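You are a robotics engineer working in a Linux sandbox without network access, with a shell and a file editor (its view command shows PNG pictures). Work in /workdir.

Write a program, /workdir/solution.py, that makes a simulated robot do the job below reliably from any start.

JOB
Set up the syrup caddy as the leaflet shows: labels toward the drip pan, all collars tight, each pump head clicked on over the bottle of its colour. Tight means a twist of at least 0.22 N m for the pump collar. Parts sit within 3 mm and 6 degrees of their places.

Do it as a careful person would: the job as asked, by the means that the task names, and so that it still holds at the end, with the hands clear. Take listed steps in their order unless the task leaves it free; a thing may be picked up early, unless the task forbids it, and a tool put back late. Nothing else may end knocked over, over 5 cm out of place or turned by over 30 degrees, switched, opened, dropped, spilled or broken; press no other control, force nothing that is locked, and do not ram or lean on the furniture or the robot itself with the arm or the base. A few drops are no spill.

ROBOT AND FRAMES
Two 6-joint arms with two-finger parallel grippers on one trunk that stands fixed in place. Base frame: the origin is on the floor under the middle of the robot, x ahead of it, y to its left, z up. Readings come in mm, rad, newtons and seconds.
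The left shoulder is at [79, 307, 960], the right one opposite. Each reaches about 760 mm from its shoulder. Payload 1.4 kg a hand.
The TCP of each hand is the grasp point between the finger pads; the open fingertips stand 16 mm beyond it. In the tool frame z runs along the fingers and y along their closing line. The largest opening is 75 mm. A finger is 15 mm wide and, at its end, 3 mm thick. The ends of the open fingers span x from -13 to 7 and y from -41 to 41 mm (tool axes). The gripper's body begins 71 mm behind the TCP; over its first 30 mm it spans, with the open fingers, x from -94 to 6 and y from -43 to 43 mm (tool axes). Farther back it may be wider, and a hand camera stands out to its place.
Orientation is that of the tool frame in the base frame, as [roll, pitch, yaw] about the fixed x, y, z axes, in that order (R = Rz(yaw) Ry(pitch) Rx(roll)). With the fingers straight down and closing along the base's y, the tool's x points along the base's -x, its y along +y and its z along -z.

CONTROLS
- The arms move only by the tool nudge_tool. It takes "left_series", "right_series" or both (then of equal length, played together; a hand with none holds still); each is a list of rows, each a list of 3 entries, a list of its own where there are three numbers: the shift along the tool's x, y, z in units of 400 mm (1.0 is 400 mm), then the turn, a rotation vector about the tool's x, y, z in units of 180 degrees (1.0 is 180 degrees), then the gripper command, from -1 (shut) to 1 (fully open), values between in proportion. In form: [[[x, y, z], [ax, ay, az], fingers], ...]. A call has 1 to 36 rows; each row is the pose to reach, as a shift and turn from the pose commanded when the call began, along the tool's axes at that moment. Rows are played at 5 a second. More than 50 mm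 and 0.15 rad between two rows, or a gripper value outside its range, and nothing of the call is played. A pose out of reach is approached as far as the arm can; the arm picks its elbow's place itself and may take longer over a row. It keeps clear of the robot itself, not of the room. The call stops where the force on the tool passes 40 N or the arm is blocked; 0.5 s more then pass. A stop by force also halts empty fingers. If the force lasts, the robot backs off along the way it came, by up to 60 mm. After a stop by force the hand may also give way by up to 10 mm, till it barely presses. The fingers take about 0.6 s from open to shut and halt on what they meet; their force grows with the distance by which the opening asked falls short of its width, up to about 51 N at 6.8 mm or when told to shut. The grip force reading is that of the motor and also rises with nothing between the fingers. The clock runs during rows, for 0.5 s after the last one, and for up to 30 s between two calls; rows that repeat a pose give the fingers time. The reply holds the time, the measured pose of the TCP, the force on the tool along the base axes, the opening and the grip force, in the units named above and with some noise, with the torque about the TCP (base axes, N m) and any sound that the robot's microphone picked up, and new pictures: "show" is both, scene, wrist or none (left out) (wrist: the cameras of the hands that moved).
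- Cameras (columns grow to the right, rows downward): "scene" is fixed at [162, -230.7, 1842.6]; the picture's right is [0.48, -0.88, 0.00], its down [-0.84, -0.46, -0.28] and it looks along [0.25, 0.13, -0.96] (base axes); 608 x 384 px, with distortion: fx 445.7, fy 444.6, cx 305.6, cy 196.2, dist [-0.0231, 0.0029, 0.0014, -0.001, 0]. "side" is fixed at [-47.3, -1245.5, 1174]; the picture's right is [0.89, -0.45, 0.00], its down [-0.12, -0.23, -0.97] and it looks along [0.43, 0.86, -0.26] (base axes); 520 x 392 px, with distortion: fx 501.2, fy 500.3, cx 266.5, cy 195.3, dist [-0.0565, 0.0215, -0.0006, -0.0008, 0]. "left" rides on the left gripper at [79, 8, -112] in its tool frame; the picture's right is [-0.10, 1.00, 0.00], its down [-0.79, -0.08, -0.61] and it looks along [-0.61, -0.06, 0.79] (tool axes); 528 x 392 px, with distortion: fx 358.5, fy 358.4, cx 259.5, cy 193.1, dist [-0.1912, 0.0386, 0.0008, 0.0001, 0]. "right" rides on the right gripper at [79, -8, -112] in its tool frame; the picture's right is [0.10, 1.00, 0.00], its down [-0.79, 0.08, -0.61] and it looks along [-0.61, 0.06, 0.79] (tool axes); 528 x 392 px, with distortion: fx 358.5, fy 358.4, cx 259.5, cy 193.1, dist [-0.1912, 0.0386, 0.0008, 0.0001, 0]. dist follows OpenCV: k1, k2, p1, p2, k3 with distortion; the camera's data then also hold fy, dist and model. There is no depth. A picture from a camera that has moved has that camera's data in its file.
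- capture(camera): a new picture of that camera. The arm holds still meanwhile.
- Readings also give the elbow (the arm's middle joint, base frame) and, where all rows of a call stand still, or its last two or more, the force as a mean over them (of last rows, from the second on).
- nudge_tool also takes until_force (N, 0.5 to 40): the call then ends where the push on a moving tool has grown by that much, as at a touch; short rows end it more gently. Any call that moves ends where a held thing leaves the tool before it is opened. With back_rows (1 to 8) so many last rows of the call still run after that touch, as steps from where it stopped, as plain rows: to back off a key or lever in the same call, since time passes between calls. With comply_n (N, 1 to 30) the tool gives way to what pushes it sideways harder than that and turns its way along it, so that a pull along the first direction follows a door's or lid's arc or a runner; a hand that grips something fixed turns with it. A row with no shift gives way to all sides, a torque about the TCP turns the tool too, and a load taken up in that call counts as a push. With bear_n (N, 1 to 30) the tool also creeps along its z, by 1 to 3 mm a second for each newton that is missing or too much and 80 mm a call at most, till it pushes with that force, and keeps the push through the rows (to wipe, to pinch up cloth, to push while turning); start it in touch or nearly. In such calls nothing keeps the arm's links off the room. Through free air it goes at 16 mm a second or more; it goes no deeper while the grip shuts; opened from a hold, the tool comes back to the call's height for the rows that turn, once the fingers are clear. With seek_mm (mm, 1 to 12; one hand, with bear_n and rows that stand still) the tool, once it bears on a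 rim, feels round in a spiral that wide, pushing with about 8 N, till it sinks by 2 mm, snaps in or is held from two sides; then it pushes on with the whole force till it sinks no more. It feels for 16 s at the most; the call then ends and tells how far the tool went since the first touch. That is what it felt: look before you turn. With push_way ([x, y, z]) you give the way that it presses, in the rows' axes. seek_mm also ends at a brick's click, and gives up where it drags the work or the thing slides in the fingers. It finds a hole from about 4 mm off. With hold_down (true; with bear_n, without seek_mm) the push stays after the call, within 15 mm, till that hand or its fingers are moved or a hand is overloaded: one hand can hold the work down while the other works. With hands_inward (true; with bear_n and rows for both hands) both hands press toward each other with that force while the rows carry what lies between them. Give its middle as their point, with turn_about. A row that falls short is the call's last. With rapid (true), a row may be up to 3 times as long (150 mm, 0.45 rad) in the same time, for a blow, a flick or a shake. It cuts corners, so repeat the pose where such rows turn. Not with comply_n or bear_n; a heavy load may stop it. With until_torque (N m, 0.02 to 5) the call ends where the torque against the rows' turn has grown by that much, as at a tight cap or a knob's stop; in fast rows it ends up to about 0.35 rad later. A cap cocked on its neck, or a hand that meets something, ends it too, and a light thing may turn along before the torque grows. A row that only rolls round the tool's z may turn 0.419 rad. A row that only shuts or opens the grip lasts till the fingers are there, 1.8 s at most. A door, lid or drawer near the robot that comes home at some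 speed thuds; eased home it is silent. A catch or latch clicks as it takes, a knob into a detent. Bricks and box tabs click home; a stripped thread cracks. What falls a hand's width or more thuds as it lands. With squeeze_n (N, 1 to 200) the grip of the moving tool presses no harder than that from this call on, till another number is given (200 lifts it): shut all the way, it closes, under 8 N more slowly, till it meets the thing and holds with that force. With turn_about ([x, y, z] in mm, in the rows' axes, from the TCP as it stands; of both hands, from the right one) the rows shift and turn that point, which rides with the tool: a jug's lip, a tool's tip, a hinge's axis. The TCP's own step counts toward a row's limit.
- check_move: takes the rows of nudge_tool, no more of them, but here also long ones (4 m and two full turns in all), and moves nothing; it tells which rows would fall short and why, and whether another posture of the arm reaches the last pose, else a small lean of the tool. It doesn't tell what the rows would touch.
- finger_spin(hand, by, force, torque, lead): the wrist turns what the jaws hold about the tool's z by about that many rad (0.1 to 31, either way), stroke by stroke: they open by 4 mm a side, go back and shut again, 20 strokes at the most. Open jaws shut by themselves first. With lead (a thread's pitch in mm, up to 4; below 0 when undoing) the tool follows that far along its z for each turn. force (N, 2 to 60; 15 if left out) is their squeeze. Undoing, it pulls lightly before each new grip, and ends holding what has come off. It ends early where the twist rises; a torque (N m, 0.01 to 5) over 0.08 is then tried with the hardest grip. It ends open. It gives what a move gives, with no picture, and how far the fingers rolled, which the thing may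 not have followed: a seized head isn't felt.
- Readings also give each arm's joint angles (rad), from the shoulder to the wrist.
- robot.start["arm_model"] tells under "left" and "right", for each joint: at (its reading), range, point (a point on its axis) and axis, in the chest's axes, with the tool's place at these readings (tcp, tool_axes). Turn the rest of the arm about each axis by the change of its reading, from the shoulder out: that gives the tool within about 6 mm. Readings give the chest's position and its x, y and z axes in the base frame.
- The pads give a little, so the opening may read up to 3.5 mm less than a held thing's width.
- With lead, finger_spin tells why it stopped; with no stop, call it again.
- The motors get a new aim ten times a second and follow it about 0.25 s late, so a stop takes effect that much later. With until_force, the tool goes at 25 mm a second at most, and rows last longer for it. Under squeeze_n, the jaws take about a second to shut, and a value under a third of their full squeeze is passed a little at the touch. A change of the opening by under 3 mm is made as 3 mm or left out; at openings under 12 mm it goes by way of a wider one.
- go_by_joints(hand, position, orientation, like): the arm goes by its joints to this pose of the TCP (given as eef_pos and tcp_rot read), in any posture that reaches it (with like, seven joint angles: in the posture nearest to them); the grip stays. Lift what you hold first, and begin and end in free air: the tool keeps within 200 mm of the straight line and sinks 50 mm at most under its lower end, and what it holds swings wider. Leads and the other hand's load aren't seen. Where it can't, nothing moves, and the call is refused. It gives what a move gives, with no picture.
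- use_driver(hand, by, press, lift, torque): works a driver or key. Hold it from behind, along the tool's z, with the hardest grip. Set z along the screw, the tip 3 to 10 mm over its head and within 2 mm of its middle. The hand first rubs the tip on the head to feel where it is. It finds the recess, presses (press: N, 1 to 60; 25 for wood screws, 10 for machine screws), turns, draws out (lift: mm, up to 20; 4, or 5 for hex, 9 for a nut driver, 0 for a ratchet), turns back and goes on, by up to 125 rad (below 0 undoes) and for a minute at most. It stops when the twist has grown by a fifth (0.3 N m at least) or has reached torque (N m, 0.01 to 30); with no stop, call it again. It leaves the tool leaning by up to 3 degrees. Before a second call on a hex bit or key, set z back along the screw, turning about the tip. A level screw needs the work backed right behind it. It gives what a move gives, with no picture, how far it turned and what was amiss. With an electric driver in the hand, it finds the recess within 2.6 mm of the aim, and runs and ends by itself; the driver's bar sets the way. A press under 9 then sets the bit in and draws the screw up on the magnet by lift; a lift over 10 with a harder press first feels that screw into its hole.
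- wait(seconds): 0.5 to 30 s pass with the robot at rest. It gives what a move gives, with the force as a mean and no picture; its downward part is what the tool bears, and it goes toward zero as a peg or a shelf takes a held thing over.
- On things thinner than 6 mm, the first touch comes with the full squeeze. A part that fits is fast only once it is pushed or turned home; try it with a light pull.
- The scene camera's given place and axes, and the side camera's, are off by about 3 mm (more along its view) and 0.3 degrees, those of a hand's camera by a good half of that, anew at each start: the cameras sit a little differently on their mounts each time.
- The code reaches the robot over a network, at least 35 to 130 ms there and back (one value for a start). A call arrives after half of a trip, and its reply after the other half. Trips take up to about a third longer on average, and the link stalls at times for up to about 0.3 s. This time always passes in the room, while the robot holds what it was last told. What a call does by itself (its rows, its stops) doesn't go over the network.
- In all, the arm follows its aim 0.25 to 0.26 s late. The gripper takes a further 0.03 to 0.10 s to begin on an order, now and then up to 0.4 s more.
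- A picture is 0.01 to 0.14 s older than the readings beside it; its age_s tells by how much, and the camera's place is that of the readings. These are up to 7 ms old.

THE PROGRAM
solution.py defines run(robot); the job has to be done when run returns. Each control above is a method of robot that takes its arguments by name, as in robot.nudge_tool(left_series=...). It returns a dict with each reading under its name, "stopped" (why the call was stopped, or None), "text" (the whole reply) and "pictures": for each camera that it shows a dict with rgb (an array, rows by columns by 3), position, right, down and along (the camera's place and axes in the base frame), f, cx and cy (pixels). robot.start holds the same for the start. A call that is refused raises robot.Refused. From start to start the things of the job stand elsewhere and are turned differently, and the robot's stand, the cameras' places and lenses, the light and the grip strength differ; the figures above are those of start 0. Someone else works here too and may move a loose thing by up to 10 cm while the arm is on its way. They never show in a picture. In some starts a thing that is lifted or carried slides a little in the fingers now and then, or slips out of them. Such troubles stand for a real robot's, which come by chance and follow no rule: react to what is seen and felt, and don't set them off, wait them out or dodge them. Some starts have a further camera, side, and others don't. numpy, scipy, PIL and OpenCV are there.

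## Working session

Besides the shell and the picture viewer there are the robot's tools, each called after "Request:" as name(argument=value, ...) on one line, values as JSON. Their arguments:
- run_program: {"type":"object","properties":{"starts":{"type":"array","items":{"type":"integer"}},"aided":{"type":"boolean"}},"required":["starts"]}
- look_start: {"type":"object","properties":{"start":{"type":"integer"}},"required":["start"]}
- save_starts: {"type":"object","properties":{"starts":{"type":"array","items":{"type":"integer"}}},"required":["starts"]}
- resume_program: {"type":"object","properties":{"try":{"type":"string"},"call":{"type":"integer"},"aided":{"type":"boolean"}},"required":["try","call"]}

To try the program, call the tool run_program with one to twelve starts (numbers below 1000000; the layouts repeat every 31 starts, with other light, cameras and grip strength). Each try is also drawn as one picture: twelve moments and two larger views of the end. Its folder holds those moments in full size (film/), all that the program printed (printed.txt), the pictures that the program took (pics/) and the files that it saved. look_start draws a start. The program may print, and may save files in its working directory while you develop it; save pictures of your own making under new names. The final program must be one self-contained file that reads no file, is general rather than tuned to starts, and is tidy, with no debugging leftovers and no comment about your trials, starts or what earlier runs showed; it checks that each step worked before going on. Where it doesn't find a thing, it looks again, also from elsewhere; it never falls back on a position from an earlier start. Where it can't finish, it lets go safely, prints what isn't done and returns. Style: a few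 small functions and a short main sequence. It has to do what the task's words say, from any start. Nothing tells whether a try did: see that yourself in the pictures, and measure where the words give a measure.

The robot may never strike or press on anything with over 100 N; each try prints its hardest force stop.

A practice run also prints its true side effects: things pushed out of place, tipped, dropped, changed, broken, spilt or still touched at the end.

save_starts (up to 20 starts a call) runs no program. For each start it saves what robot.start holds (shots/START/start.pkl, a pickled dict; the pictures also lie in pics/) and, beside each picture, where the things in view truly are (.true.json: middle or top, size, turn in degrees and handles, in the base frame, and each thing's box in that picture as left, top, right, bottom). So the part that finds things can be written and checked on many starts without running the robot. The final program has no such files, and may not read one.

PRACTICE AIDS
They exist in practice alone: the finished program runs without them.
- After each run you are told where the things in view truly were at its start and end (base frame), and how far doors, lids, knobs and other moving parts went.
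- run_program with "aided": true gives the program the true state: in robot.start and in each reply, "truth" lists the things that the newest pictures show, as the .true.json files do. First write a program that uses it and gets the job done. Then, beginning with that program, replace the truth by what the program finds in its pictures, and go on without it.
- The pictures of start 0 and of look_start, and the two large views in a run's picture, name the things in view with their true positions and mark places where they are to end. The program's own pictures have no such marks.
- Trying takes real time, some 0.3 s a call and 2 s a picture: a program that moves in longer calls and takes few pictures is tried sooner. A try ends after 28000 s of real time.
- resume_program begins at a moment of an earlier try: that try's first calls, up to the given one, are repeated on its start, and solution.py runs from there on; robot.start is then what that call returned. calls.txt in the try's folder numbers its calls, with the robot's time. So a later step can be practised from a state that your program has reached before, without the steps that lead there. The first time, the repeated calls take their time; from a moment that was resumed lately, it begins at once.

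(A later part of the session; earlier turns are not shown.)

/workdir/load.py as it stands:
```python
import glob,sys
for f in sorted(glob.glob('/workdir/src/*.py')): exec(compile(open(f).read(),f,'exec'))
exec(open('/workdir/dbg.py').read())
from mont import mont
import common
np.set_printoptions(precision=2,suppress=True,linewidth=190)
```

```bash
cd /workdir && cat dbg.py dbg_run.py fake.py mk.sh; ls runs | tail -20
```

```text
import pickle,os,time,traceback
def tpose(t):
    T=flat(*t['centre'][:2],t['foot_top_z'][0],np.radians(t['yaw']))
    return T@flat(0,14.5,0) if 'head' in t['name'] else T
KINDS={'syrup caddy':'caddy','steel drip pan':'pan','syrup bottle':'bottle','syrup pump':'pump','pump collar':'collar','pump head':'head','rack':'rack'}
def kind_of(t):
    for k,v in KINDS.items():
        if t['name'].endswith(k): return v,(t['name'].split()[0] if v in('bottle','head') else None)
    return None,None
def overlay(pic,things,k=1):
    im=cv2.resize(np.ascontiguousarray(pic.data['rgb'][...,::-1]),None,fx=k,fy=k,interpolation=cv2.INTER_CUBIC)
    im[cv2.resize(pic.clear,None,fx=k,fy=k,interpolation=cv2.INTER_NEAREST)==0]//=2
    back=inv(pic.camera.pose())
    for t in things:
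        uv=pic.trace(t.shape,back@t.pose(),around(pic,t,things),3)[0]
        for u,v in uv: cv2.circle(im,(int((u+.5)*k),int((v+.5)*k)),0,(0,255,0),-1)
        if len(uv) and t.agreement is not None: cv2.putText(im,'%.2f'%t.agreement,tuple(int(a) for a in uv.mean(0)*k),0,.4,(0,255,255),1)
    return im
class Spy:
    """wraps the robot: logs every call"""
    def __init__(s,robot):
        s.r=robot;s.start=robot.start;s.Refused=robot.Refused;s.n=0;s.truth=robot.start.get('truth',[]);s.clock=0
    def __getattr__(s,name):
        def call(**kw):
            r=getattr(s.r,name)(**kw);s.n+=1
            if r.get('truth'): s.truth=r['truth']
            s.clock=r.get('clock',s.clock)
            extra=[l for l in r.get('text','').split('\n') if l and name!='check_move' and not l.startswith(('clock','left_','right_','chest','left joints','right joints','taken','stopped','stops so far'))][:3]
            if r.get('stopped') or extra: say('!!',name,r.get('stopped'),extra)
            if 'left_eef_pos' in r: s.reply=r
            s.text=r.get('text');return r
        return call
SPY=[None];T0=time.time()
def say(*a):
    with np.printoptions(precision=1,suppress=True,linewidth=200):
        line=' '.join('%.2f'%v if isinstance(v,(float,np.floating)) else str(v) for v in a)
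    with open('say.txt','a') as f: f.write('[%d %.0fs] '%(SPY[0].n,SPY[0].clock)+line+'\n' if SPY[0] else line+'\n')
def true_of(t):
    c=[x for x in SPY[0].truth if kind_of(x)==(t.kind,t.colour) and 'size' in x]
    if not c or t.lost: return None
    m=carry(t.pose(),np.array([0,-14.5*(t.kind=='head'),{'pump':67}.get(t.kind,t.shape.middle[2])]));x=min(c,key=lambda x:norm(x['centre']-m))
    return x,m
def brief(t):
    if t.lost: return t.name+' LOST'
    r=true_of(t);q='%s q=%s'%(t.name,'-' if t.agreement is None else '%.2f'%t.agreement)
    if r is None: return q
    x,m=r;T=t.pose();dy='' if t.kind in('pump','collar') else ' dyaw %.1f'%((np.degrees(yaw_of(T))-x['yaw']+45)%90-45 if t.kind!='head' else np.degrees(wrap(yaw_of(T)-np.radians(x['yaw']))))
    return q+' true%s z%d yaw%d tilt%s e-t%s%s'%(np.array(x['centre'],int),x['foot_top_z'][0],x['yaw'],x['tilt'],(m-x['centre']).round(1),dy)
def snapshot(c,camera,arm=None):
    return dict(side=arm and arm.side,opening=arm and arm.opening,tool=arm and arm.pose(),cam=camera.pose(),mount=camera.local(),table=camera.table,low=c.low.copy(),high=c.high.copy(),
      things=[(t.kind,t.colour,t.pose(),bool(arm) and t is arm.held,t.agreement,(lambda G:G@c.belief.P@G.T)(t.relative(camera)[1])) for t in c.things])
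def state(arm):
    r=SPY[0].reply;s=arm.side
    with np.printoptions(precision=1,suppress=True): return 'tip%s lag%s F%s M%s w%.1f'%(carry(arm.pose(),TIP),carry(arm.command,TIP)-carry(arm.reading,TIP),r[s+'_ft_force'],r[s+'_moment'],arm.opening)

CELL=[None];AIM=[None];FIT=[None];LAST=[None]
def hook(name,before=None,after=None,owner=None):
    f=getattr(owner,name) if owner else globals()[name]
    def g(*a,**k):
        if before: before(*a,**k)
        r=f(*a,**k)
        if after: after(r,*a,**k)
        return r
    g.__name__=name
    if owner: setattr(owner,name,g)
    else: globals()[name]=g
def rel():
    f=FIT[0];return (untwist(inv(f.seat())@f.thing.pose())*[1,1,1,57.3,57.3,57.3]).round(1)
def flush():
    if LAST[0]:
        n,pic,arm,pre=LAST[0];LAST[0]=None;c=CELL[0]
        pickle.dump(dict(pre=pre,post=snapshot(c,pic.camera,arm),data=pic.data,truth=SPY[0].truth),open('o/%04d.pkl'%n,'wb'))
        cv2.imwrite('o/%04d.jpg'%n,overlay(pic,c.things,2),[1,85])
def took(pic,arm):
    c=CELL[0];LAST[0]=SPY[0].n,pic,arm,snapshot(c,pic.camera,arm)
def looked(r,c,arm):
    flush();t=arm.held or AIM[0]
    if t: say('  look',brief(t),'| caddy',c.caddy.agreement,*(['rel',rel()] if FIT[0] and arm.held else []),*([t.faces] if t.kind=='bottle' else []))
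def listing(*a):
    flush()
    for t in CELL[0].parts: say('    ',brief(t),*([t.faces] if t.kind=='bottle' else []))
def install_hooks():
    hook('__init__',None,lambda r,c,robot:CELL.__setitem__(0,c),Cell)
    hook('picture',None,took,Arm);hook('overview',None,lambda pic,c:took(pic,None),Cell);hook('look',None,looked,Cell)
    hook('send',lambda *a,**k:flush(),None,Arm)
    hook('find',None,lambda r,pic,t,*a:say('  find',t.name,[(round(float(s),2),*T[:2,3].astype(int).tolist()) for s,T in r[:2]],'was',None if t.lost else t.pose()[:2,3],t.agreement) if SPY[0].clock>15 or not r or r[0][0]<1.1 else 0)
    hook('calibrate',lambda c,a:listing() if a.s>0 else 0,lambda r,c,a:say('cal',a.side,c.belief.x[a.zero]*1000,[round(float(t.agreement),2) for t in c.things if t.agreement is not None]))
    hook('survey',None,lambda r,c:(listing(),say('bounds',c.low,c.high,c.sides)))
    hook('attempt',lambda c,step,*a:say('==',step.__name__,*a,'real %d cpu %d'%(time.time()-T0,time.process_time())))
    hook('reach_for',lambda c,arm,t,*a:(AIM.__setitem__(0,t),FIT.__setitem__(0,None)),lambda r,c,arm,t,target,o:say('  reached miss',arm.miss(target())))
    hook('pick',lambda c,t,m:say('pick',t.name,m.arm.side,'tilt',round(np.degrees(tilt_of(GRASPS[t.kind][m.grip]))),'cost',m.cost,'to',m.end[:3,3].round()),lambda r,c,t,m:say('  picked w',m.arm.opening))
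    hook('set_down',lambda *a:FIT.__setitem__(0,None))
    hook('carry_out',lambda f:FIT.__setitem__(0,f),lambda r,f:say('  fitted',rel(),state(f.arm)),Fitting)
    hook('line_up',None,lambda r,f,*a:say('  lined',rel()),Fitting)
    hook('height',None,lambda r,f:say('   h',rel()),Fitting)
    hook('bear',None,lambda r,a,f:say('  bear',f,rel(),state(a)),Arm)
    hook('follow',None,lambda r,a,path,forces=0,**k:say('   f',np.array(forces) if np.ndim(forces)==1 else '',rel() if FIT[0] and a.held else '',state(a)) if np.ndim(forces)==1 else say('   tw',state(a)) if len(path)==1 and a.grip==-1 and not a.held else 0,Arm)
    hook('drag',lambda c,g:say('drag',(g-c.caddy.pose())[:2,3]),lambda r,c,g:say('  dragged, off',(g-c.caddy.pose())[:2,3],'over',float(overreach(c,c.caddy.pose()))))
    hook('strokes',None,lambda r,*a:say('strokes',r[0].side,np.degrees([r[1],r[2][0],r[2][-1]])))
    hook('front_face',None,lambda r,c,b:say('front',r,b.faces,'label yaw',np.degrees(yaw_of(b.pose()@quarter(r))),brief(b)))
    hook('__init__',lambda e,*a:say('XX',*a),None,Failed)
real_run=run
def run(robot):
    os.makedirs('o',exist_ok=True);SPY[0]=Spy(robot);install_hooks()
    try:
        real_run(SPY[0]);SPY[0].capture(camera='scene');listing()
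    except Exception: say(traceback.format_exc());raise
"""offline logic test: kinematic robot, vision replaced by the belief itself"""
exec(open('/workdir/load.py').read())
import time,traceback
FRICTION*=1e-6;BACKLASH*=1e-6;STIFFNESS*=1e6
class Fake:
    class Refused(Exception): pass
    def __init__(s,n):
        s.start=common.load(n);s.st={k:v for k,v in s.start.items() if k.startswith(('left_','right_'))};s.t=0;s.pics=0;s.sq=200;s.strokes=0;s.log=[]
    def T(s,side): return pose(Rotation.from_euler('xyz',s.st[side+'_tcp_rot']).as_matrix(),s.st[side+'_eef_pos'])
    def set(s,side,T): s.st[side+'_tcp_rot']=Rotation.from_matrix(T[:3,:3]).as_euler('xyz');s.st[side+'_eef_pos']=T[:3,3]
    def go_by_joints(s,hand,position,orientation,like): s.st[hand+'_tcp_rot']=orientation;s.st[hand+'_eef_pos']=position;return dict(s.st,stopped=None)
    def nudge_tool(s,**k):
        side='left' if 'left_series' in k else 'right';rows=k[side+'_series'];T=s.T(side);s.t+=.2*len(rows)+.7
        for r in rows:
            P=T@twist(np.r_[np.array(r[0])*400,np.array(r[1])*np.pi])
            if slack(SIDES[side],P)<0: s.log.append('REACH');break
        s.set(side,P);g=rows[-1][2];s.sq=k.get('squeeze_n',s.sq)
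        s.st[side+'_width']=(g+1)*37.5 if g>-1 else GRIP_WIDTH.get(s.aim.kind,30)-1.3
        s.st[side+'_moment']=[0,0,.5];stop=None
        if 'until_torque' in k:
            s.strokes+=abs(untwist(inv(T)@P)[5]) if len(rows)<20 else .125*len(rows)
            if s.strokes>19: s.strokes=0;stop='torque'
        return dict(s.st,stopped=stop,text='heard: snap' if 'bear_n' in k else '')
R=[None];rng=np.random.default_rng(0)
def look(c,arm):
    R[0].pics+=1;back=inv(arm.camera.pose())
    for t in c.things: t.agreement=.7
    for b in c.bottles:
        for k in range(4):
            T=back@b.pose()@quarter(k);p=carry(T,LABEL.mean(0))
            if facing(T)>.25 and abs(p[0]/p[2])<.7 and -.55<p[1]/p[2]<.25 and p[2]>0 and not any(t.shape.hides(carry(inv(t.pose())@b.pose()@quarter(k),LABEL),inv(back@t.pose())[:3,3]).mean()>.5 for t in c.things if t is not b): b.faces[k]+=facing(T)*(1 if k==b.true else -1)
Cell.look=look
def survey(c):
    for a in c.arms: c.park(a)
    tr=common.truth(R[0].n);free=list(c.parts)
    for t in tr:
        k,col=kind_of(t)
        if k and k!='pump':
            p=next(p for p in free if (p.kind,p.colour)==(k,col));free.remove(p);T=tpose(t)
            if k=='bottle': p.true=rng.integers(4);T=T@quarter(-p.true)
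            p.put(T,spread(1,.3,.002,.01))
    if c.rack.lost:
        ps=np.array([t['centre'] for t in tr if kind_of(t)[0]=='pump']);d=ps[ps[:,0].argmax()]-ps[ps[:,0].argmin()];c.rack.put(flat(*ps[:,:2].mean(0),TABLE,np.arctan2(d[1],d[0])),np.ones(6))
    pic=Picture(R[0].start["pictures"]["scene"],c.camera);balance(pic,[]);c.low[0]=front_edge(pic);c.high[0]=c.low[0]+380
    for a in c.arms:
        loose=np.array([t.pose()[:3,3] for t in c.things if t.parent is None and t is not c.rack])
        look_at(c,c.caddy.pose()[:3,3],380,[a]);look_at(c,loose[np.argsort(np.abs(loose[:,1]-300*a.s))[:4]].mean(0),320,[a])
    y=[t.pose()[1,3] for t in c.things];c.sides=min(y),max(y)+30
def hook(name,before=None,after=None):
    f=globals()[name]
    def g(*a,**k):
        if before: before(*a,**k)
        r=f(*a,**k)
        if after: after(r,*a,**k)
        return r
    g.__name__=name;globals()[name]=g
L=lambda x:R[0].log.append(x)
hook('reach_for',lambda c,arm,t,*a:setattr(R[0],'aim',t))
hook('pick',lambda c,t,m:L('%s:%s%d'%(t.kind[:2],m.arm.side[0],round(np.degrees(tilt_of(GRASPS[t.kind][m.grip]))))+('(%d)'%m.cost if m.cost>6 else '')))
hook('set_down',lambda *a:L('v'))
hook('drag',lambda c,g:L('DRAG%s'%(g-c.caddy.pose())[:2,3].astype(int)),lambda r,c,g:L('over%d'%overreach(c,c.caddy.pose())))
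hook('strokes',None,lambda r,*a:L('T%s%d/%d'%(r[0].side[0],np.degrees(r[1])+.5,np.degrees(r[2][0]-r[2][-1]))))
hook('viewpoints',lambda c,t,d,a:L('o') if d==260 else 0)
def chk(r,arm,goal,obst):
    balls=hand_balls(arm.opening)
    if arm.held: balls=np.vstack([balls,load_balls(arm.held,arm.held.local())])
    path=[arm.pose()]
    for T in r: path+=between(path[-1],T,10,.05)
    g=clearance(obst,path,balls)
    if g.min()<min(g[0],g[-1],12)-3: L('GAP%d'%g.min())
hook('route',None,chk)
print_=print
def print(*a,**k): L('!'+' '.join(map(str,a)) if a[0]!='Not done:' else '_')
if __name__=='__main__':
    for n in eval(sys.argv[1]):
        R[0]=Fake(n);R[0].n=n;t0=time.time()
        try: run(R[0])
        except Exception: L(traceback.format_exc())
        print_(n,'%ds %dp cpu%d'%(R[0].t,R[0].pics,time.time()-t0),*R[0].log,flush=True)
#!/bin/bash
# ./mk.sh eN.py : experiment build (no main);  ./mk.sh dbg : main + logging;  ./mk.sh : final build
if [ "$1" = dbg ]; then cat src/*.py dbg.py dbg_run.py > solution.py
elif [ -n "$1" ]; then cat src/[1-8]*.py dbg.py $1 > solution.py; else cat src/*.py > solution.py; fi
python3 -m py_compile solution.py && wc -l solution.py
018_start2
018_start21
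018_start22
018_start27
018_start30
018_start4
018_start6
018_start8
019_start0
019_start1
019_start10
019_start12
019_start13
019_start2
019_start3
019_start4
019_start5
019_start6
019_start8
019_start9
```

```bash
cd /workdir && grep -n "put_head" -A70 runs/019_start1/say.txt | cut -c1-210 | head -90
```

```text
265:[504 1007s] == put_head 0 real 1593 cpu 58
266-[504 1007s] pick yellow head left tilt 15 cost 3.92 to [380.  32. 740.]
267-[508 1020s]   look yellow head q=0.76 true[455 112 752] z740 yaw68 tilt0 e-t[0.4 2.3 0.4] dyaw -0.5 | caddy 0.62
268-[510 1022s]   look yellow head q=0.81 true[455 112 752] z740 yaw68 tilt0 e-t[0.4 2.3 0.4] dyaw -0.5 | caddy None
269-[511 1024s]   reached miss [-0.3 -0.2 -0.6]
270-[513 1027s]   picked w 25.70
271-[515 1030s]   look yellow head q=0.85 true[395  36 775] z762 yaw120 tilt1 e-t[-0.6  2.   0.2] dyaw -0.2 | caddy 0.61
272-[517 1034s]    f [-0.  -0.  -1.5]  tip[379.8  33.7 751.6] lag[-12.  -1. -13.] F[-1.1, 1.3, 5.4] M[0.01, -0.01, 0.01] w25.7
273-[521 1038s]   look yellow head q=0.66 true[391  39 752] z740 yaw120 tilt0 e-t[0.1 2.  0.5] dyaw -0.2 | caddy 0.60
274-[521 1038s] pick yellow head right tilt 15 cost 1.62 to [ 462. -225.  901.]
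275-[525 1047s]   look yellow head q=0.72 true[391  39 752] z740 yaw120 tilt0 e-t[0.1 1.9 0.5] dyaw -0.2 | caddy 0.76
276-[527 1049s]   look yellow head q=0.75 true[391  39 752] z740 yaw120 tilt0 e-t[0.1 1.9 0.5] dyaw -0.2 | caddy 0.73
277-[531 1056s]   reached miss [-2.9 -2.7 -1.7]
278-[533 1058s]   picked w 26.10
279-[536 1064s]   look yellow head q=0.73 true[ 477 -224  937] z924 yaw102 tilt0 e-t[0.1 2.5 0.1] dyaw 0.6 | caddy 0.61 rel [-0.2 -1.2 23.9  0.2 -0.3  0.5]
280-[540 1069s]   lined [-0.   0.3 17.  -0.2  0.1  0.1]
281-[541 1072s]    h [-0.4  0.   7.7 -0.1 -0.1 -0. ]
282-[542 1075s]   bear 14 [-0.5 -0.9  2.3 -0.8 -0.1 -0. ] tip[ 467.5 -223.9  916.1] lag[-1.  -0.4 -4.9] F[0.6, 0.0, 12.2] M[-0.08, 0.13, 0.02] w26.1
283-[543 1078s]   bear 22 [-0.9 -5.2  0.5 -3.3 -0.  -0.1] tip[ 471.2 -223.5  914.5] lag[-4.8 -0.7 -3.2] F[-3.0, 1.1, 20.7] M[-0.04, 0.29, 0.04] w26.1
284-[544 1081s]   bear 30 [-1.1 -6.1 -4.4 -4.1 -0.1 -0.1] tip[ 472.  -223.5  909.6] lag[-5.6 -0.8  1.7] F[-5.9, -0.6, 28.1] M[-0.06, 0.52, -0.03] w26.1
285-[545 1084s]   bear 30 [-1.  -6.  -6.4 -4.4 -0.1 -0.1] tip[ 471.9 -223.5  907.7] lag[-5.5 -1.1  3.7] F[-6.9, 0.1, 29.2] M[-0.08, 0.52, -0.01] w26.1
286-[546 1084s] XX the yellow head does not click on
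287-[547 1085s]    h [-1.1 -4.   2.9 -4.8 -0.  -0.2]
288-[550 1093s]   look yellow head q=0.10 true[369  21 770] z738 yaw157 tilt74 e-t[10.9 16.8  7.9] dyaw -7.7 | caddy 0.82
289-[552 1098s]    f [-0.  -0.  -1.5]  tip[376.4  31.9 772.9] lag[  5.3   0.5 -47.5] F[-3.8, -3.6, 20.0] M[-0.12, 0.32, -0.07] w25.7
290-[554 1100s] !! nudge_tool None ['heard: thud, thud, thud']
291-[556 1102s]   find yellow head [] was [373.4  27.2] 0.01
292-[556 1102s]   look yellow head q=0.01 true[ 321 -178   33] z2 yaw8 tilt92 e-t[ 59.7 217.7 719.5] dyaw 141.7 | caddy None
293-[556 1102s] XX the yellow head does not show where it was
294-[558 1108s]   find yellow head [] was None 0.01
295-[561 1114s]   look yellow head LOST | caddy 0.45
296-[561 1114s]   find yellow head [] was None 0.01
297-[565 1123s]   look yellow head LOST | caddy 0.64
298-[565 1123s]   find yellow head [] was None 0.01
299-[567 1126s]   look yellow head LOST | caddy 0.63
300-[567 1126s]   find yellow head [] was None 0.01
301-[569 1130s]   look yellow head LOST | caddy 0.68
302-[569 1130s]   find yellow head [] was None 0.01
303-[571 1133s]   look yellow head LOST | caddy None
304-[571 1133s]   find yellow head [] was None 0.01
305-[573 1137s]   look yellow head LOST | caddy 0.69
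306-[573 1137s]   find yellow head [] was None 0.01
307-[575 1140s]   look yellow head LOST | caddy None
308-[575 1140s]   find yellow head [] was None 0.01
309-[577 1144s]   look yellow head LOST | caddy None
310-[577 1144s]   find yellow head [] was None 0.01
311-[579 1147s]   look yellow head LOST | caddy None
312-[579 1147s]   find yellow head [] was None 0.01
313-[581 1150s]   look yellow head LOST | caddy None
314-[581 1150s]   find yellow head [] was None 0.01
315-[584 1159s]   look yellow head LOST | caddy None
316-[584 1159s]   find yellow head [] was None 0.01
317-[586 1162s]   look yellow head LOST | caddy None
318-[586 1162s]   find yellow head [] was None 0.01
319-[588 1165s]   look yellow head LOST | caddy None
320-[588 1165s]   find yellow head [] was None 0.01
321-[588 1165s] XX the yellow head is nowhere to be seen
322-[590 1168s]   find yellow head [] was None 0.01
323-[592 1173s]   look yellow head LOST | caddy 0.45
324-[592 1173s]   find yellow head [] was None 0.01
325-[595 1180s]   look yellow head LOST | caddy 0.64
326-[595 1180s]   find yellow head [] was None 0.01
327-[597 1184s]   look yellow head LOST | caddy 0.59
328-[597 1184s]   find yellow head [] was None 0.01
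329-[599 1187s]   look yellow head LOST | caddy 0.68
330-[599 1187s]   find yellow head [] was None 0.01
331-[601 1190s]   look yellow head LOST | caddy None
332-[601 1190s]   find yellow head [] was None 0.01
333-[603 1194s]   look yellow head LOST | caddy 0.66
334-[603 1194s]   find yellow head [] was None 0.01
335-[605 1197s]   look yellow head LOST | caddy None
```

```bash
cd /workdir && grep -n "== put_pan" -A40 runs/019_start6/say.txt | cut -c1-200 | head -60; ls runs/019_start6 runs/019_start6/film
```

```text
35:[14 30s] == put_pan real 39 cpu 8
36-[14 30s] pick pan right tilt 15 cost 2.63 to [ 476. -162.  752.]
37-[17 34s]   look pan q=0.84 true[ 362 -113  749] z740 yaw66 tilt0 e-t[-1.  -2.1 -0. ] dyaw -2.7 | caddy 0.64
38-[19 36s]   look pan q=0.70 true[ 362 -113  749] z740 yaw66 tilt0 e-t[-1.  -2.4 -0. ] dyaw -2.5 | caddy 0.59
39-[20 38s]   reached miss [-0.2 -0.6 -1.6]
40-[22 42s]   picked w 39.20
41-[25 47s]   look pan q=0.87 true[ 475 -158  777] z765 yaw91 tilt7 e-t[-0.3 -8.2 -3.7] dyaw -0.7 | caddy 0.74 rel [-3.7  0.1 12.2 -7.3  0.9  1.2]
42-[28 51s]   lined [-0.2 -3.1 14.2 -8.   0.  -0. ]
43-[29 53s]    f [-0. -0. -2.] [-1.3  0.8  2.3 -7.4  0.1  0.1] tip[ 473.7 -162.9  766.7] lag[-0.7  1.1 -5.9] F[-1.5, 0.6, 1.4] M[0.02, 0.05, 0.07] w39.2
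44-[30 54s]    f [-0. -2. -2.] [-6.9 -0.4  3.4 -7.4  0.6 -0.3] tip[ 474.8 -168.5  767.7] lag[ 8.2 -7.5  6.5] F[-2.4, 1.1, -2.0] M[0.04, 0.0, -0.02] w39.2
45-[31 56s]    f [ 0.  2. -2.] [12.9 -0.8  2.6 -7.6 -1.8  0.7] tip[ 475.5 -149.3  767. ] lag[5.3 6.6 0.9] F[0.2, -1.4, -0.3] M[-0.1, 0.1, 0.02] w39.2
46-[32 58s]    f [-2.5  0.  -2. ] [ 4.8  4.3 -0.7 -7.5 -1.1  1.3] tip[ 470.3 -157.1  763.7] lag[-17.2 -10.6  -0.1] F[4.7, 2.1, -2.6] M[0.05, -0.04, 0.06] w39.6
47-[33 62s]    f [-1.5  0.  -3. ] [ 3.9  3.3  0.   0.1 -0.7  0.6] tip[ 472.9 -157.9  764.5] lag[-14.   -7.3 -10.6] F[-2.0, 0.2, 1.7] M[-0.05, -0.13, 0.12] w39.6
48-[34 63s]    h [ 1.6  1.7 -0.   0.1 -0.2  0.4]
49-[34 63s]   fitted [ 1.6  1.7 -0.   0.1 -0.2  0.4] tip[ 474.5 -160.1  764.5] lag[-0.  -7.1 -8.1] F[-1.1, 0.1, 1.5] M[0.0, -0.06, 0.1] w39.6
50-[38 68s]   look pan q=0.92 true[ 474 -152  765] z752 yaw90 tilt2 e-t[  2.8 -11.   -3.5] dyaw -1.2 | caddy 0.83
51-[38 68s] == bring_near real 87 cpu 10
52-[38 68s] drag [-75.   0.]
53-[40 72s]   look caddy q=0.85 true[ 511 -160  761] z740 yaw-89 tilt0 e-t[ 2.4 -3.2  0.2] dyaw -2.0 | caddy 0.85
54-[42 74s]   look caddy q=0.79 true[ 511 -160  761] z740 yaw-89 tilt0 e-t[ 2.2 -3.2  0.2] dyaw -2.0 | caddy 0.79
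55-[44 77s]   reached miss [-1.3 -0.  -0.6]
56-[46 81s]    f [-5. -0.  5.]  tip[ 522.2 -122.2  769.5] lag[-22.5   1.    4.1] F[7.7, 0.9, -0.5] M[0.06, -0.34, 0.15] w30.2
57-[47 83s]    f [-5.9 -0.   5. ]  tip[ 496.5 -121.5  768.6] lag[-28.7  -3.8  -1.8] F[7.3, 0.2, 0.2] M[0.13, -0.3, 0.14] w30.2
58-[48 85s]    f [-6.3 -0.   5. ]  tip[ 473.8 -119.6  768.6] lag[-29.2  -5.6  -3.1] F[9.1, 0.2, -1.0] M[0.17, -0.27, 0.22] w30.2
59-[49 86s]    tw tip[ 475.  -119.4  768.9] lag[-0.9  0.7  0.8] F[1.9, -0.8, -0.3] M[0.15, 0.11, 0.14] w30.2
60-[50 87s]    tw tip[ 474.9 -119.4  768.6] lag[-0.1  0.8  0.7] F[1.1, -0.8, -1.0] M[0.02, 0.18, 0.05] w30.2
61-[53 90s]   look caddy q=0.86 true[ 447 -157  761] z740 yaw-89 tilt0 e-t[-0.3 -2.4 -0. ] dyaw -0.8 | caddy 0.86
62-[56 94s]   look caddy q=0.77 true[ 447 -157  761] z740 yaw-89 tilt0 e-t[-0.3 -2.8 -0. ] dyaw -0.8 | caddy 0.77
63-[56 94s]   dragged, off [-7.8 -3.7] over 3.44
64-[56 94s] == put_bottle 0 real 122 cpu 11
65-[56 94s] front 3 [-0.4  0.   0.   0.9] label yaw -72.58 yellow bottle q=- true[520  53 803] z740 yaw-72 tilt0 e-t[ 3.5 -3.5 -0.2] dyaw -0.6
66-[56 94s] pick yellow bottle right tilt 30 cost 1.47 to [474. -82. 752.]
67-[59 98s]   look yellow bottle q=0.73 true[520  53 803] z740 yaw-72 tilt0 e-t[ 3.  -3.5 -0.3] dyaw -0.3 | caddy None [-0.4  0.   0.   1.6]
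68-[61 100s]   look yellow bottle q=0.68 true[520  53 803] z740 yaw-72 tilt0 e-t[ 2.8 -3.4 -0.3] dyaw -0.2 | caddy None [-0.4  0.   0.   2.3]
69-[63 104s]   reached miss [-0.  -0.5 -0.3]
70-[65 107s]   picked w 44.30
71-[68 111s]   look yellow bottle q=0.51 true[471 -79 851] z788 yaw-89 tilt0 e-t[ 5.4 -2.3 -0.9] dyaw -1.5 | caddy 0.92 rel [ 1.6  0.2 35.2  0.1  0.6 -0.8] [-0.4  0.   0.   3.1]
72-[72 116s]   lined [ 0.4 -0.  34.1  0.1 -0.2  0. ]
73-[73 119s]    h [ 0.5  0.6 29.   0.2 -0.3  0.1]
74-[74 120s]    h [ 0.1  0.5 28.2  0.2 -0.2 -0. ]
75-[77 122s]   look yellow bottle q=0.49 true[466 -81 851] z788 yaw-88 tilt0 e-t[ 5.1 -2.5 -0.8] dyaw -1.6 | caddy 0.91 rel [-3.3 -2.3 35.3 -0.2  0.3  0.1] [-0.4  0.   0.   3.9]
runs/019_start6:
calls.txt
film
film.png
o
pics
printed.txt
say.txt
solution.py

runs/019_start6/film:
00_0s.png
01_34s.png
02_83s.png
03_120s.png
04_174s.png
05_275s.png
06_380s.png
07_593s.png
08_701s.png
09_830s.png
10_1027s.png
11_1116s.png
```

```bash
cd /workdir && for s in 0 2 3 4 5 6; do echo S$s; grep -E "bear |snap|== put_head" runs/019_start$s/say.txt | grep -v "torque grew" | cut -c1-150; done | cut -c1-150 | head -90
```

```text
S0
[535 1019s] == put_head 0 real 1585 cpu 56
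[571 1082s]   bear 14 [-0.   0.6  1.6  0.4  0.   0.1] tip[ 514.  -168.9  913.4] lag[ -9.8  -0.2 -21.2] F[1.5, -0.3, 13.8] M[-0.04, 0.05, -0.01] w25.6
[572 1085s] !! nudge_tool None ['heard: snap']
[572 1085s]   bear 22 [-0.2  1.7 -4.4  2.   0.5  0.1] tip[ 514.8 -168.8  907.4] lag[-10.5  -0.1 -15.3] F[-3.0, -0.6, 17.7] M[-0.06, 0.09, 0.02] w25.6
[577 1090s] == put_head 1 real 1707 cpu 61
[598 1123s]   bear 14 [ 0.   0.9  1.3  0.7 -0.   0. ] tip[ 513.  -245.6  913.2] lag[ -7.7   0.3 -13.9] F[0.8, 0.3, 13.9] M[-0.07, 0.1, 0.03] w26.0
[599 1126s] !! nudge_tool None ['heard: snap']
[599 1126s]   bear 22 [-0.3  3.5 -4.3  2.2  0.2  0. ] tip[ 515.4 -245.4  907.7] lag[-10.    0.   -8.6] F[-3.3, 0.2, 19.6] M[-0.09, 0.19, 0.01] w26.0
[604 1131s] == put_head 2 real 1797 cpu 63
[624 1164s]   bear 14 [ 0.5 -0.6  1.6  0.4 -0.2  0. ] tip[ 515.9 -325.2  913.5] lag[ -9.1   2.5 -19.4] F[0.1, -0.9, 13.9] M[-0.02, 0.07, 0.01] w26.0
[625 1167s]   bear 22 [ 0.6 -0.  -2.9  1.6 -0.3  0.1] tip[ 516.3 -325.3  909. ] lag[ -9.4   2.5 -15.1] F[-2.7, -0.2, 17.8] M[-0.02, 0.19, 0.03] w26.0
[626 1170s] !! nudge_tool None ['heard: snap']
[626 1170s]   bear 30 [ 0.5 -0.3 -8.6  2.1 -0.3  0.1] tip[ 515.9 -325.2  903.3] lag[-8.9  2.6 -9.5] F[-5.0, 0.1, 28.6] M[-0.02, 0.4, 0.01] w26.0
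S2
[511 1010s] == put_head 0 real 1582 cpu 61
[547 1076s]   bear 14 [0.2 0.6 3.7 0.5 0.1 0.3] tip[451.1 -46.3 913.3] lag[ -7.3  -5.8 -23.4] F[1.6, 0.2, 13.9] M[0.0, -0.04, -0.02] w25.7
[548 1079s] !! nudge_tool None ['heard: snap']
[548 1079s]   bear 22 [-0.2  1.  -1.6  1.5  0.5  0.3] tip[451.2 -45.9 908.1] lag[ -7.6  -6.2 -17.7] F[-1.2, -1.0, 20.5] M[-0.07, 0.06, -0.01] w25.7
[553 1084s] == put_head 1 real 1710 cpu 66
[597 1160s]   bear 14 [ 0.1 -1.3  2.4  0.1 -0.   0.1] tip[ 457.8 -123.5  913.7] lag[ -7.2  -0.8 -17.8] F[0.8, 0.2, 13.5] M[0.02, -0.01, -0.01] w25.5
[598 1162s] !! nudge_tool None ['heard: snap']
[598 1162s]   bear 22 [ 0.  -1.1 -2.3  1.   0.3  0.1] tip[ 457.9 -123.6  909. ] lag[ -7.5  -0.8 -12.7] F[-0.9, -0.3, 19.5] M[-0.08, 0.06, 0.05] w25.5
[603 1168s] == put_head 2 real 1873 cpu 72
[639 1234s]   bear 14 [ 0.1  0.9  3.   0.1 -0.  -0. ] tip[ 466.8 -201.5  913.8] lag[ -7.8  -3.6 -16.1] F[0.9, -0.1, 13.8] M[0.0, 0.0, -0.02] w26.0
[640 1237s] !! nudge_tool None ['heard: snap']
[640 1237s]   bear 22 [ 0.1  1.2 -1.9  1.3  0.1 -0. ] tip[ 466.9 -201.5  908.8] lag[ -8.1  -3.5 -11.1] F[-1.4, -0.4, 21.6] M[-0.07, 0.08, -0.01] w26.0
S3
[495 990s] == put_head 0 real 1573 cpu 55
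[522 1037s]   bear 14 [ 0.8 -1.3  2.  -0.1 -0.6 -0.1] tip[423.3  43.3 911.5] lag[ -8.6   3.5 -15.4] F[-0.2, -0.6, 14.4] M[0.04, 0.1, -0.01] w25.8
[523 1040s]   bear 22 [ 1.5 -0.9 -2.5  0.6 -1.6 -0.1] tip[423.7  42.9 907. ] lag[ -8.9   3.9 -11.3] F[-2.5, 0.8, 17.0] M[0.11, 0.11, -0.03] w25.8
[524 1043s] !! nudge_tool None ['heard: snap']
[524 1043s]   bear 30 [ 1.1 -1.1 -8.2  1.1 -2.3 -0.1] tip[423.3  43.2 901.3] lag[-8.4  3.5 -5.8] F[-5.0, 2.4, 27.9] M[0.27, 0.32, 0.04] w25.8
[529 1048s] == put_head 1 real 1705 cpu 58
[567 1113s]   bear 14 [ 0.6 -0.2  2.6  0.2 -0.2 -0. ] tip[447.  -31.2 913.6] lag[ -8.7  -1.7 -20.1] F[1.9, -0.3, 14.5] M[0.0, -0.04, -0.03] w25.8
[568 1116s] !! nudge_tool None ['heard: snap']
[568 1116s]   bear 22 [ 0.4  0.5 -2.7  1.4  0.1 -0. ] tip[447.4 -31.  908.2] lag[ -9.   -2.2 -14.4] F[0.0, -1.5, 21.1] M[0.03, 0.01, -0.01] w25.8
[573 1121s] == put_head 2 real 1839 cpu 65
[617 1200s]   bear 14 [ 0.8 -0.3  2.6  0.4 -0.1  0. ] tip[ 474.  -104.2  913.6] lag[ -7.7  -3.8 -19.8] F[0.5, 1.4, 13.7] M[0.02, 0.01, -0.01] w25.9
[618 1203s] !! nudge_tool None ['heard: snap']
[618 1203s]   bear 22 [ 0.9  0.2 -2.5  1.5 -0.1 -0. ] tip[ 474.3 -104.2  908.6] lag[ -8.   -4.  -14.5] F[-0.6, -1.1, 20.5] M[-0.02, 0.2, 0.0] w25.9
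S4
[559 1067s] == put_head 0 real 1699 cpu 60
[598 1126s]   bear 14 [ 2.  -1.3  2.  -0.5 -0.3  0. ] tip[492.7 -77.6 912.3] lag[-22.4 -10.9 -36.4] F[-0.4, 0.8, 14.9] M[0.01, -0.08, -0.05] w25.8
[599 1130s] !! nudge_tool None ['heard: snap']
[599 1130s]   bear 22 [ 1.1 -0.5 -3.2  0.4  0.4  0.1] tip[493.4 -77.  907.1] lag[-23.2 -11.5 -31. ] F[-2.9, -0.9, 20.5] M[-0.07, 0.04, -0.03] w25.8
[604 1134s] == put_head 1 real 1864 cpu 63
[621 1166s]   bear 14 [ 0.2 -0.8  2.1  0.3  0.1  0. ] tip[ 482.2 -153.6  913.5] lag[ -6.9  -4.6 -20.5] F[1.1, 0.4, 14.2] M[-0.03, 0.02, -0.02] w26.0
[622 1169s] !! nudge_tool None ['heard: snap']
[622 1169s]   bear 22 [-0.1  0.1 -3.   1.5  0.7 -0.1] tip[ 482.9 -153.5  908.4] lag[ -7.5  -5.  -15.1] F[-2.0, -1.0, 20.8] M[-0.04, 0.08, -0.01] w26.0
[627 1174s] == put_head 2 real 1953 cpu 65
[664 1242s]   bear 14 [-0.1  0.6  2.5  0.2  0.   0. ] tip[ 473.6 -232.1  913.1] lag[ -8.3  -0.5 -15.8] F[-0.3, 0.4, 13.9] M[0.0, 0.06, 0.02] w26.0
[665 1245s] !! nudge_tool None ['heard: snap']
[665 1245s]   bear 22 [-0.3  1.2 -2.8  1.2  0.4  0. ] tip[ 474.  -232.   907.9] lag[ -8.7  -0.7 -10.4] F[-2.3, 0.1, 18.9] M[-0.07, 0.11, -0.02] w26.0
S5
[735 1307s] == put_head 0 real 2168 cpu 84
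[774 1376s]   bear 14 [ 0.2 -0.7  1.5  0.5  0.3  0. ] tip[438.2 -27.7 912.8] lag[ -4.3  -3.5 -15.3] F[0.5, 0.5, 14.2] M[-0.05, 0.06, 0.04] w25.6
[775 1379s] !! nudge_tool None ['heard: snap']
[775 1379s]   bear 22 [-0.1 -0.3 -4.4  1.1  0.9  0. ] tip[438.5 -27.5 906.9] lag[-4.8 -3.5 -9.5] F[-1.7, -1.6, 20.2] M[-0.15, 0.18, -0.01] w25.6
[780 1384s] == put_head 1 real 2301 cpu 89
[820 1455s]   bear 14 [ 0.4  0.3  2.  -0.2 -0.2 -0.1] tip[ 431.  -104.2  914.7] lag[ -6.3  -4.7 -16. ] F[1.2, 0.1, 12.7] M[-0.03, 0.08, 0.03] w25.6
[821 1458s] !! nudge_tool None ['heard: snap']
[821 1458s]   bear 22 [-0.1  1.1 -3.7  0.8  0.5 -0.1] tip[ 431.7 -103.9  909.2] lag[ -6.8  -5.3 -10.5] F[-2.2, -0.9, 19.5] M[-0.06, 0.1, 0.04] w25.6
[826 1463s] == put_head 2 real 2435 cpu 94
[872 1538s]   bear 14 [ 0.7 -1.   3.  -0.1 -0.1 -0. ] tip[ 419.1 -182.7  913.3] lag[ -7.3  -3.4 -15.5] F[-0.5, 0.3, 13.7] M[-0.03, 0.05, 0.01] w25.6
[873 1541s] !! nudge_tool None ['heard: snap']
[873 1541s]   bear 22 [ 0.2  0.4 -3.2  1.2  0.5 -0. ] tip[ 420.3 -182.5  907.2] lag[-8.5 -3.8 -9.8] F[-3.6, -0.9, 19.6] M[-0.05, 0.08, -0.02] w25.6
S6
[483 955s] == put_head 0 real 1554 cpu 55
[500 987s]   bear 14 [ 0.1 -0.2  1.8  0.4  0.2 -0. ] tip[476.7 -82.  911.8] lag[ -6.7  -3.1 -16.8] F[1.1, 1.0, 13.0] M[-0.09, 0.08, -0.01] w25.6
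[501 990s] !! nudge_tool None ['heard: snap']
[501 990s]   bear 22 [ 0.1  0.5 -4.5  1.8  0.9 -0.1] tip[477.1 -82.1 905.6] lag[ -7.2  -2.9 -10.8] F[-1.8, -0.9, 18.9] M[-0.17, 0.21, -0.03] w25.6
[506 995s] == put_head 1 real 1635 cpu 57
[526 1027s]   bear 14 [-0.8  0.5  3.2  0.5  0.3  0. ] tip[ 477.3 -158.9  915.3] lag[ -9.3  -3.8 -16.6] F[0.0, 0.2, 13.0] M[-0.01, 0.05, -0.03] w25.2
[527 1030s]   bear 22 [-3.1  8.8 -0.3  3.2  1.1  0. ] tip[ 485.  -156.7  911.8] lag[-17.2  -5.4 -13.6] F[-2.2, -0.9, 20.7] M[-0.02, 0.15, 0.0] w25.2
[528 1033s]   bear 30 [-3.6 11.1 -8.2  4.5  1.5 -0. ] tip[ 487.  -156.3  903.9] lag[-19.2  -5.8  -5.9] F[-5.1, -1.5, 26.0] M[-0.01, 0.15, 0.01] w25.2
[529 1036s] !! nudge_tool None ['heard: snap']
[529 1036s]   bear 30 [ -3.6  11.2 -12.    4.6   1.5  -0.1] tip[ 487.1 -156.3  900. ] lag[-19.1  -6.   -1.7] F[-7.2, -3.4, 30.8] M[0.09, 0.08, -0.03] 
[534 1041s] == put_head 2 real 1753 cpu 60
[571 1105s]   bear 14 [-0.1  1.6  1.8  1.   0.2 -0. ] tip[ 478.2 -238.4  914.9] lag[-0.5 -0.3 -3.7] F[0.5, 0.2, 11.7] M[-0.01, 0.11, 0.01] w25.6
[572 1108s] !! nudge_tool None ['heard: snap']
[572 1108s]   bear 22 [-0.6  6.5 -4.3  3.6  0.5  0. ] tip[ 482.5 -238.   908.7] lag[-4.7 -0.4  2. ] F[-3.7, -0.1, 18.4] M[-0.04, 0.2, 0.03] w25.6
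```

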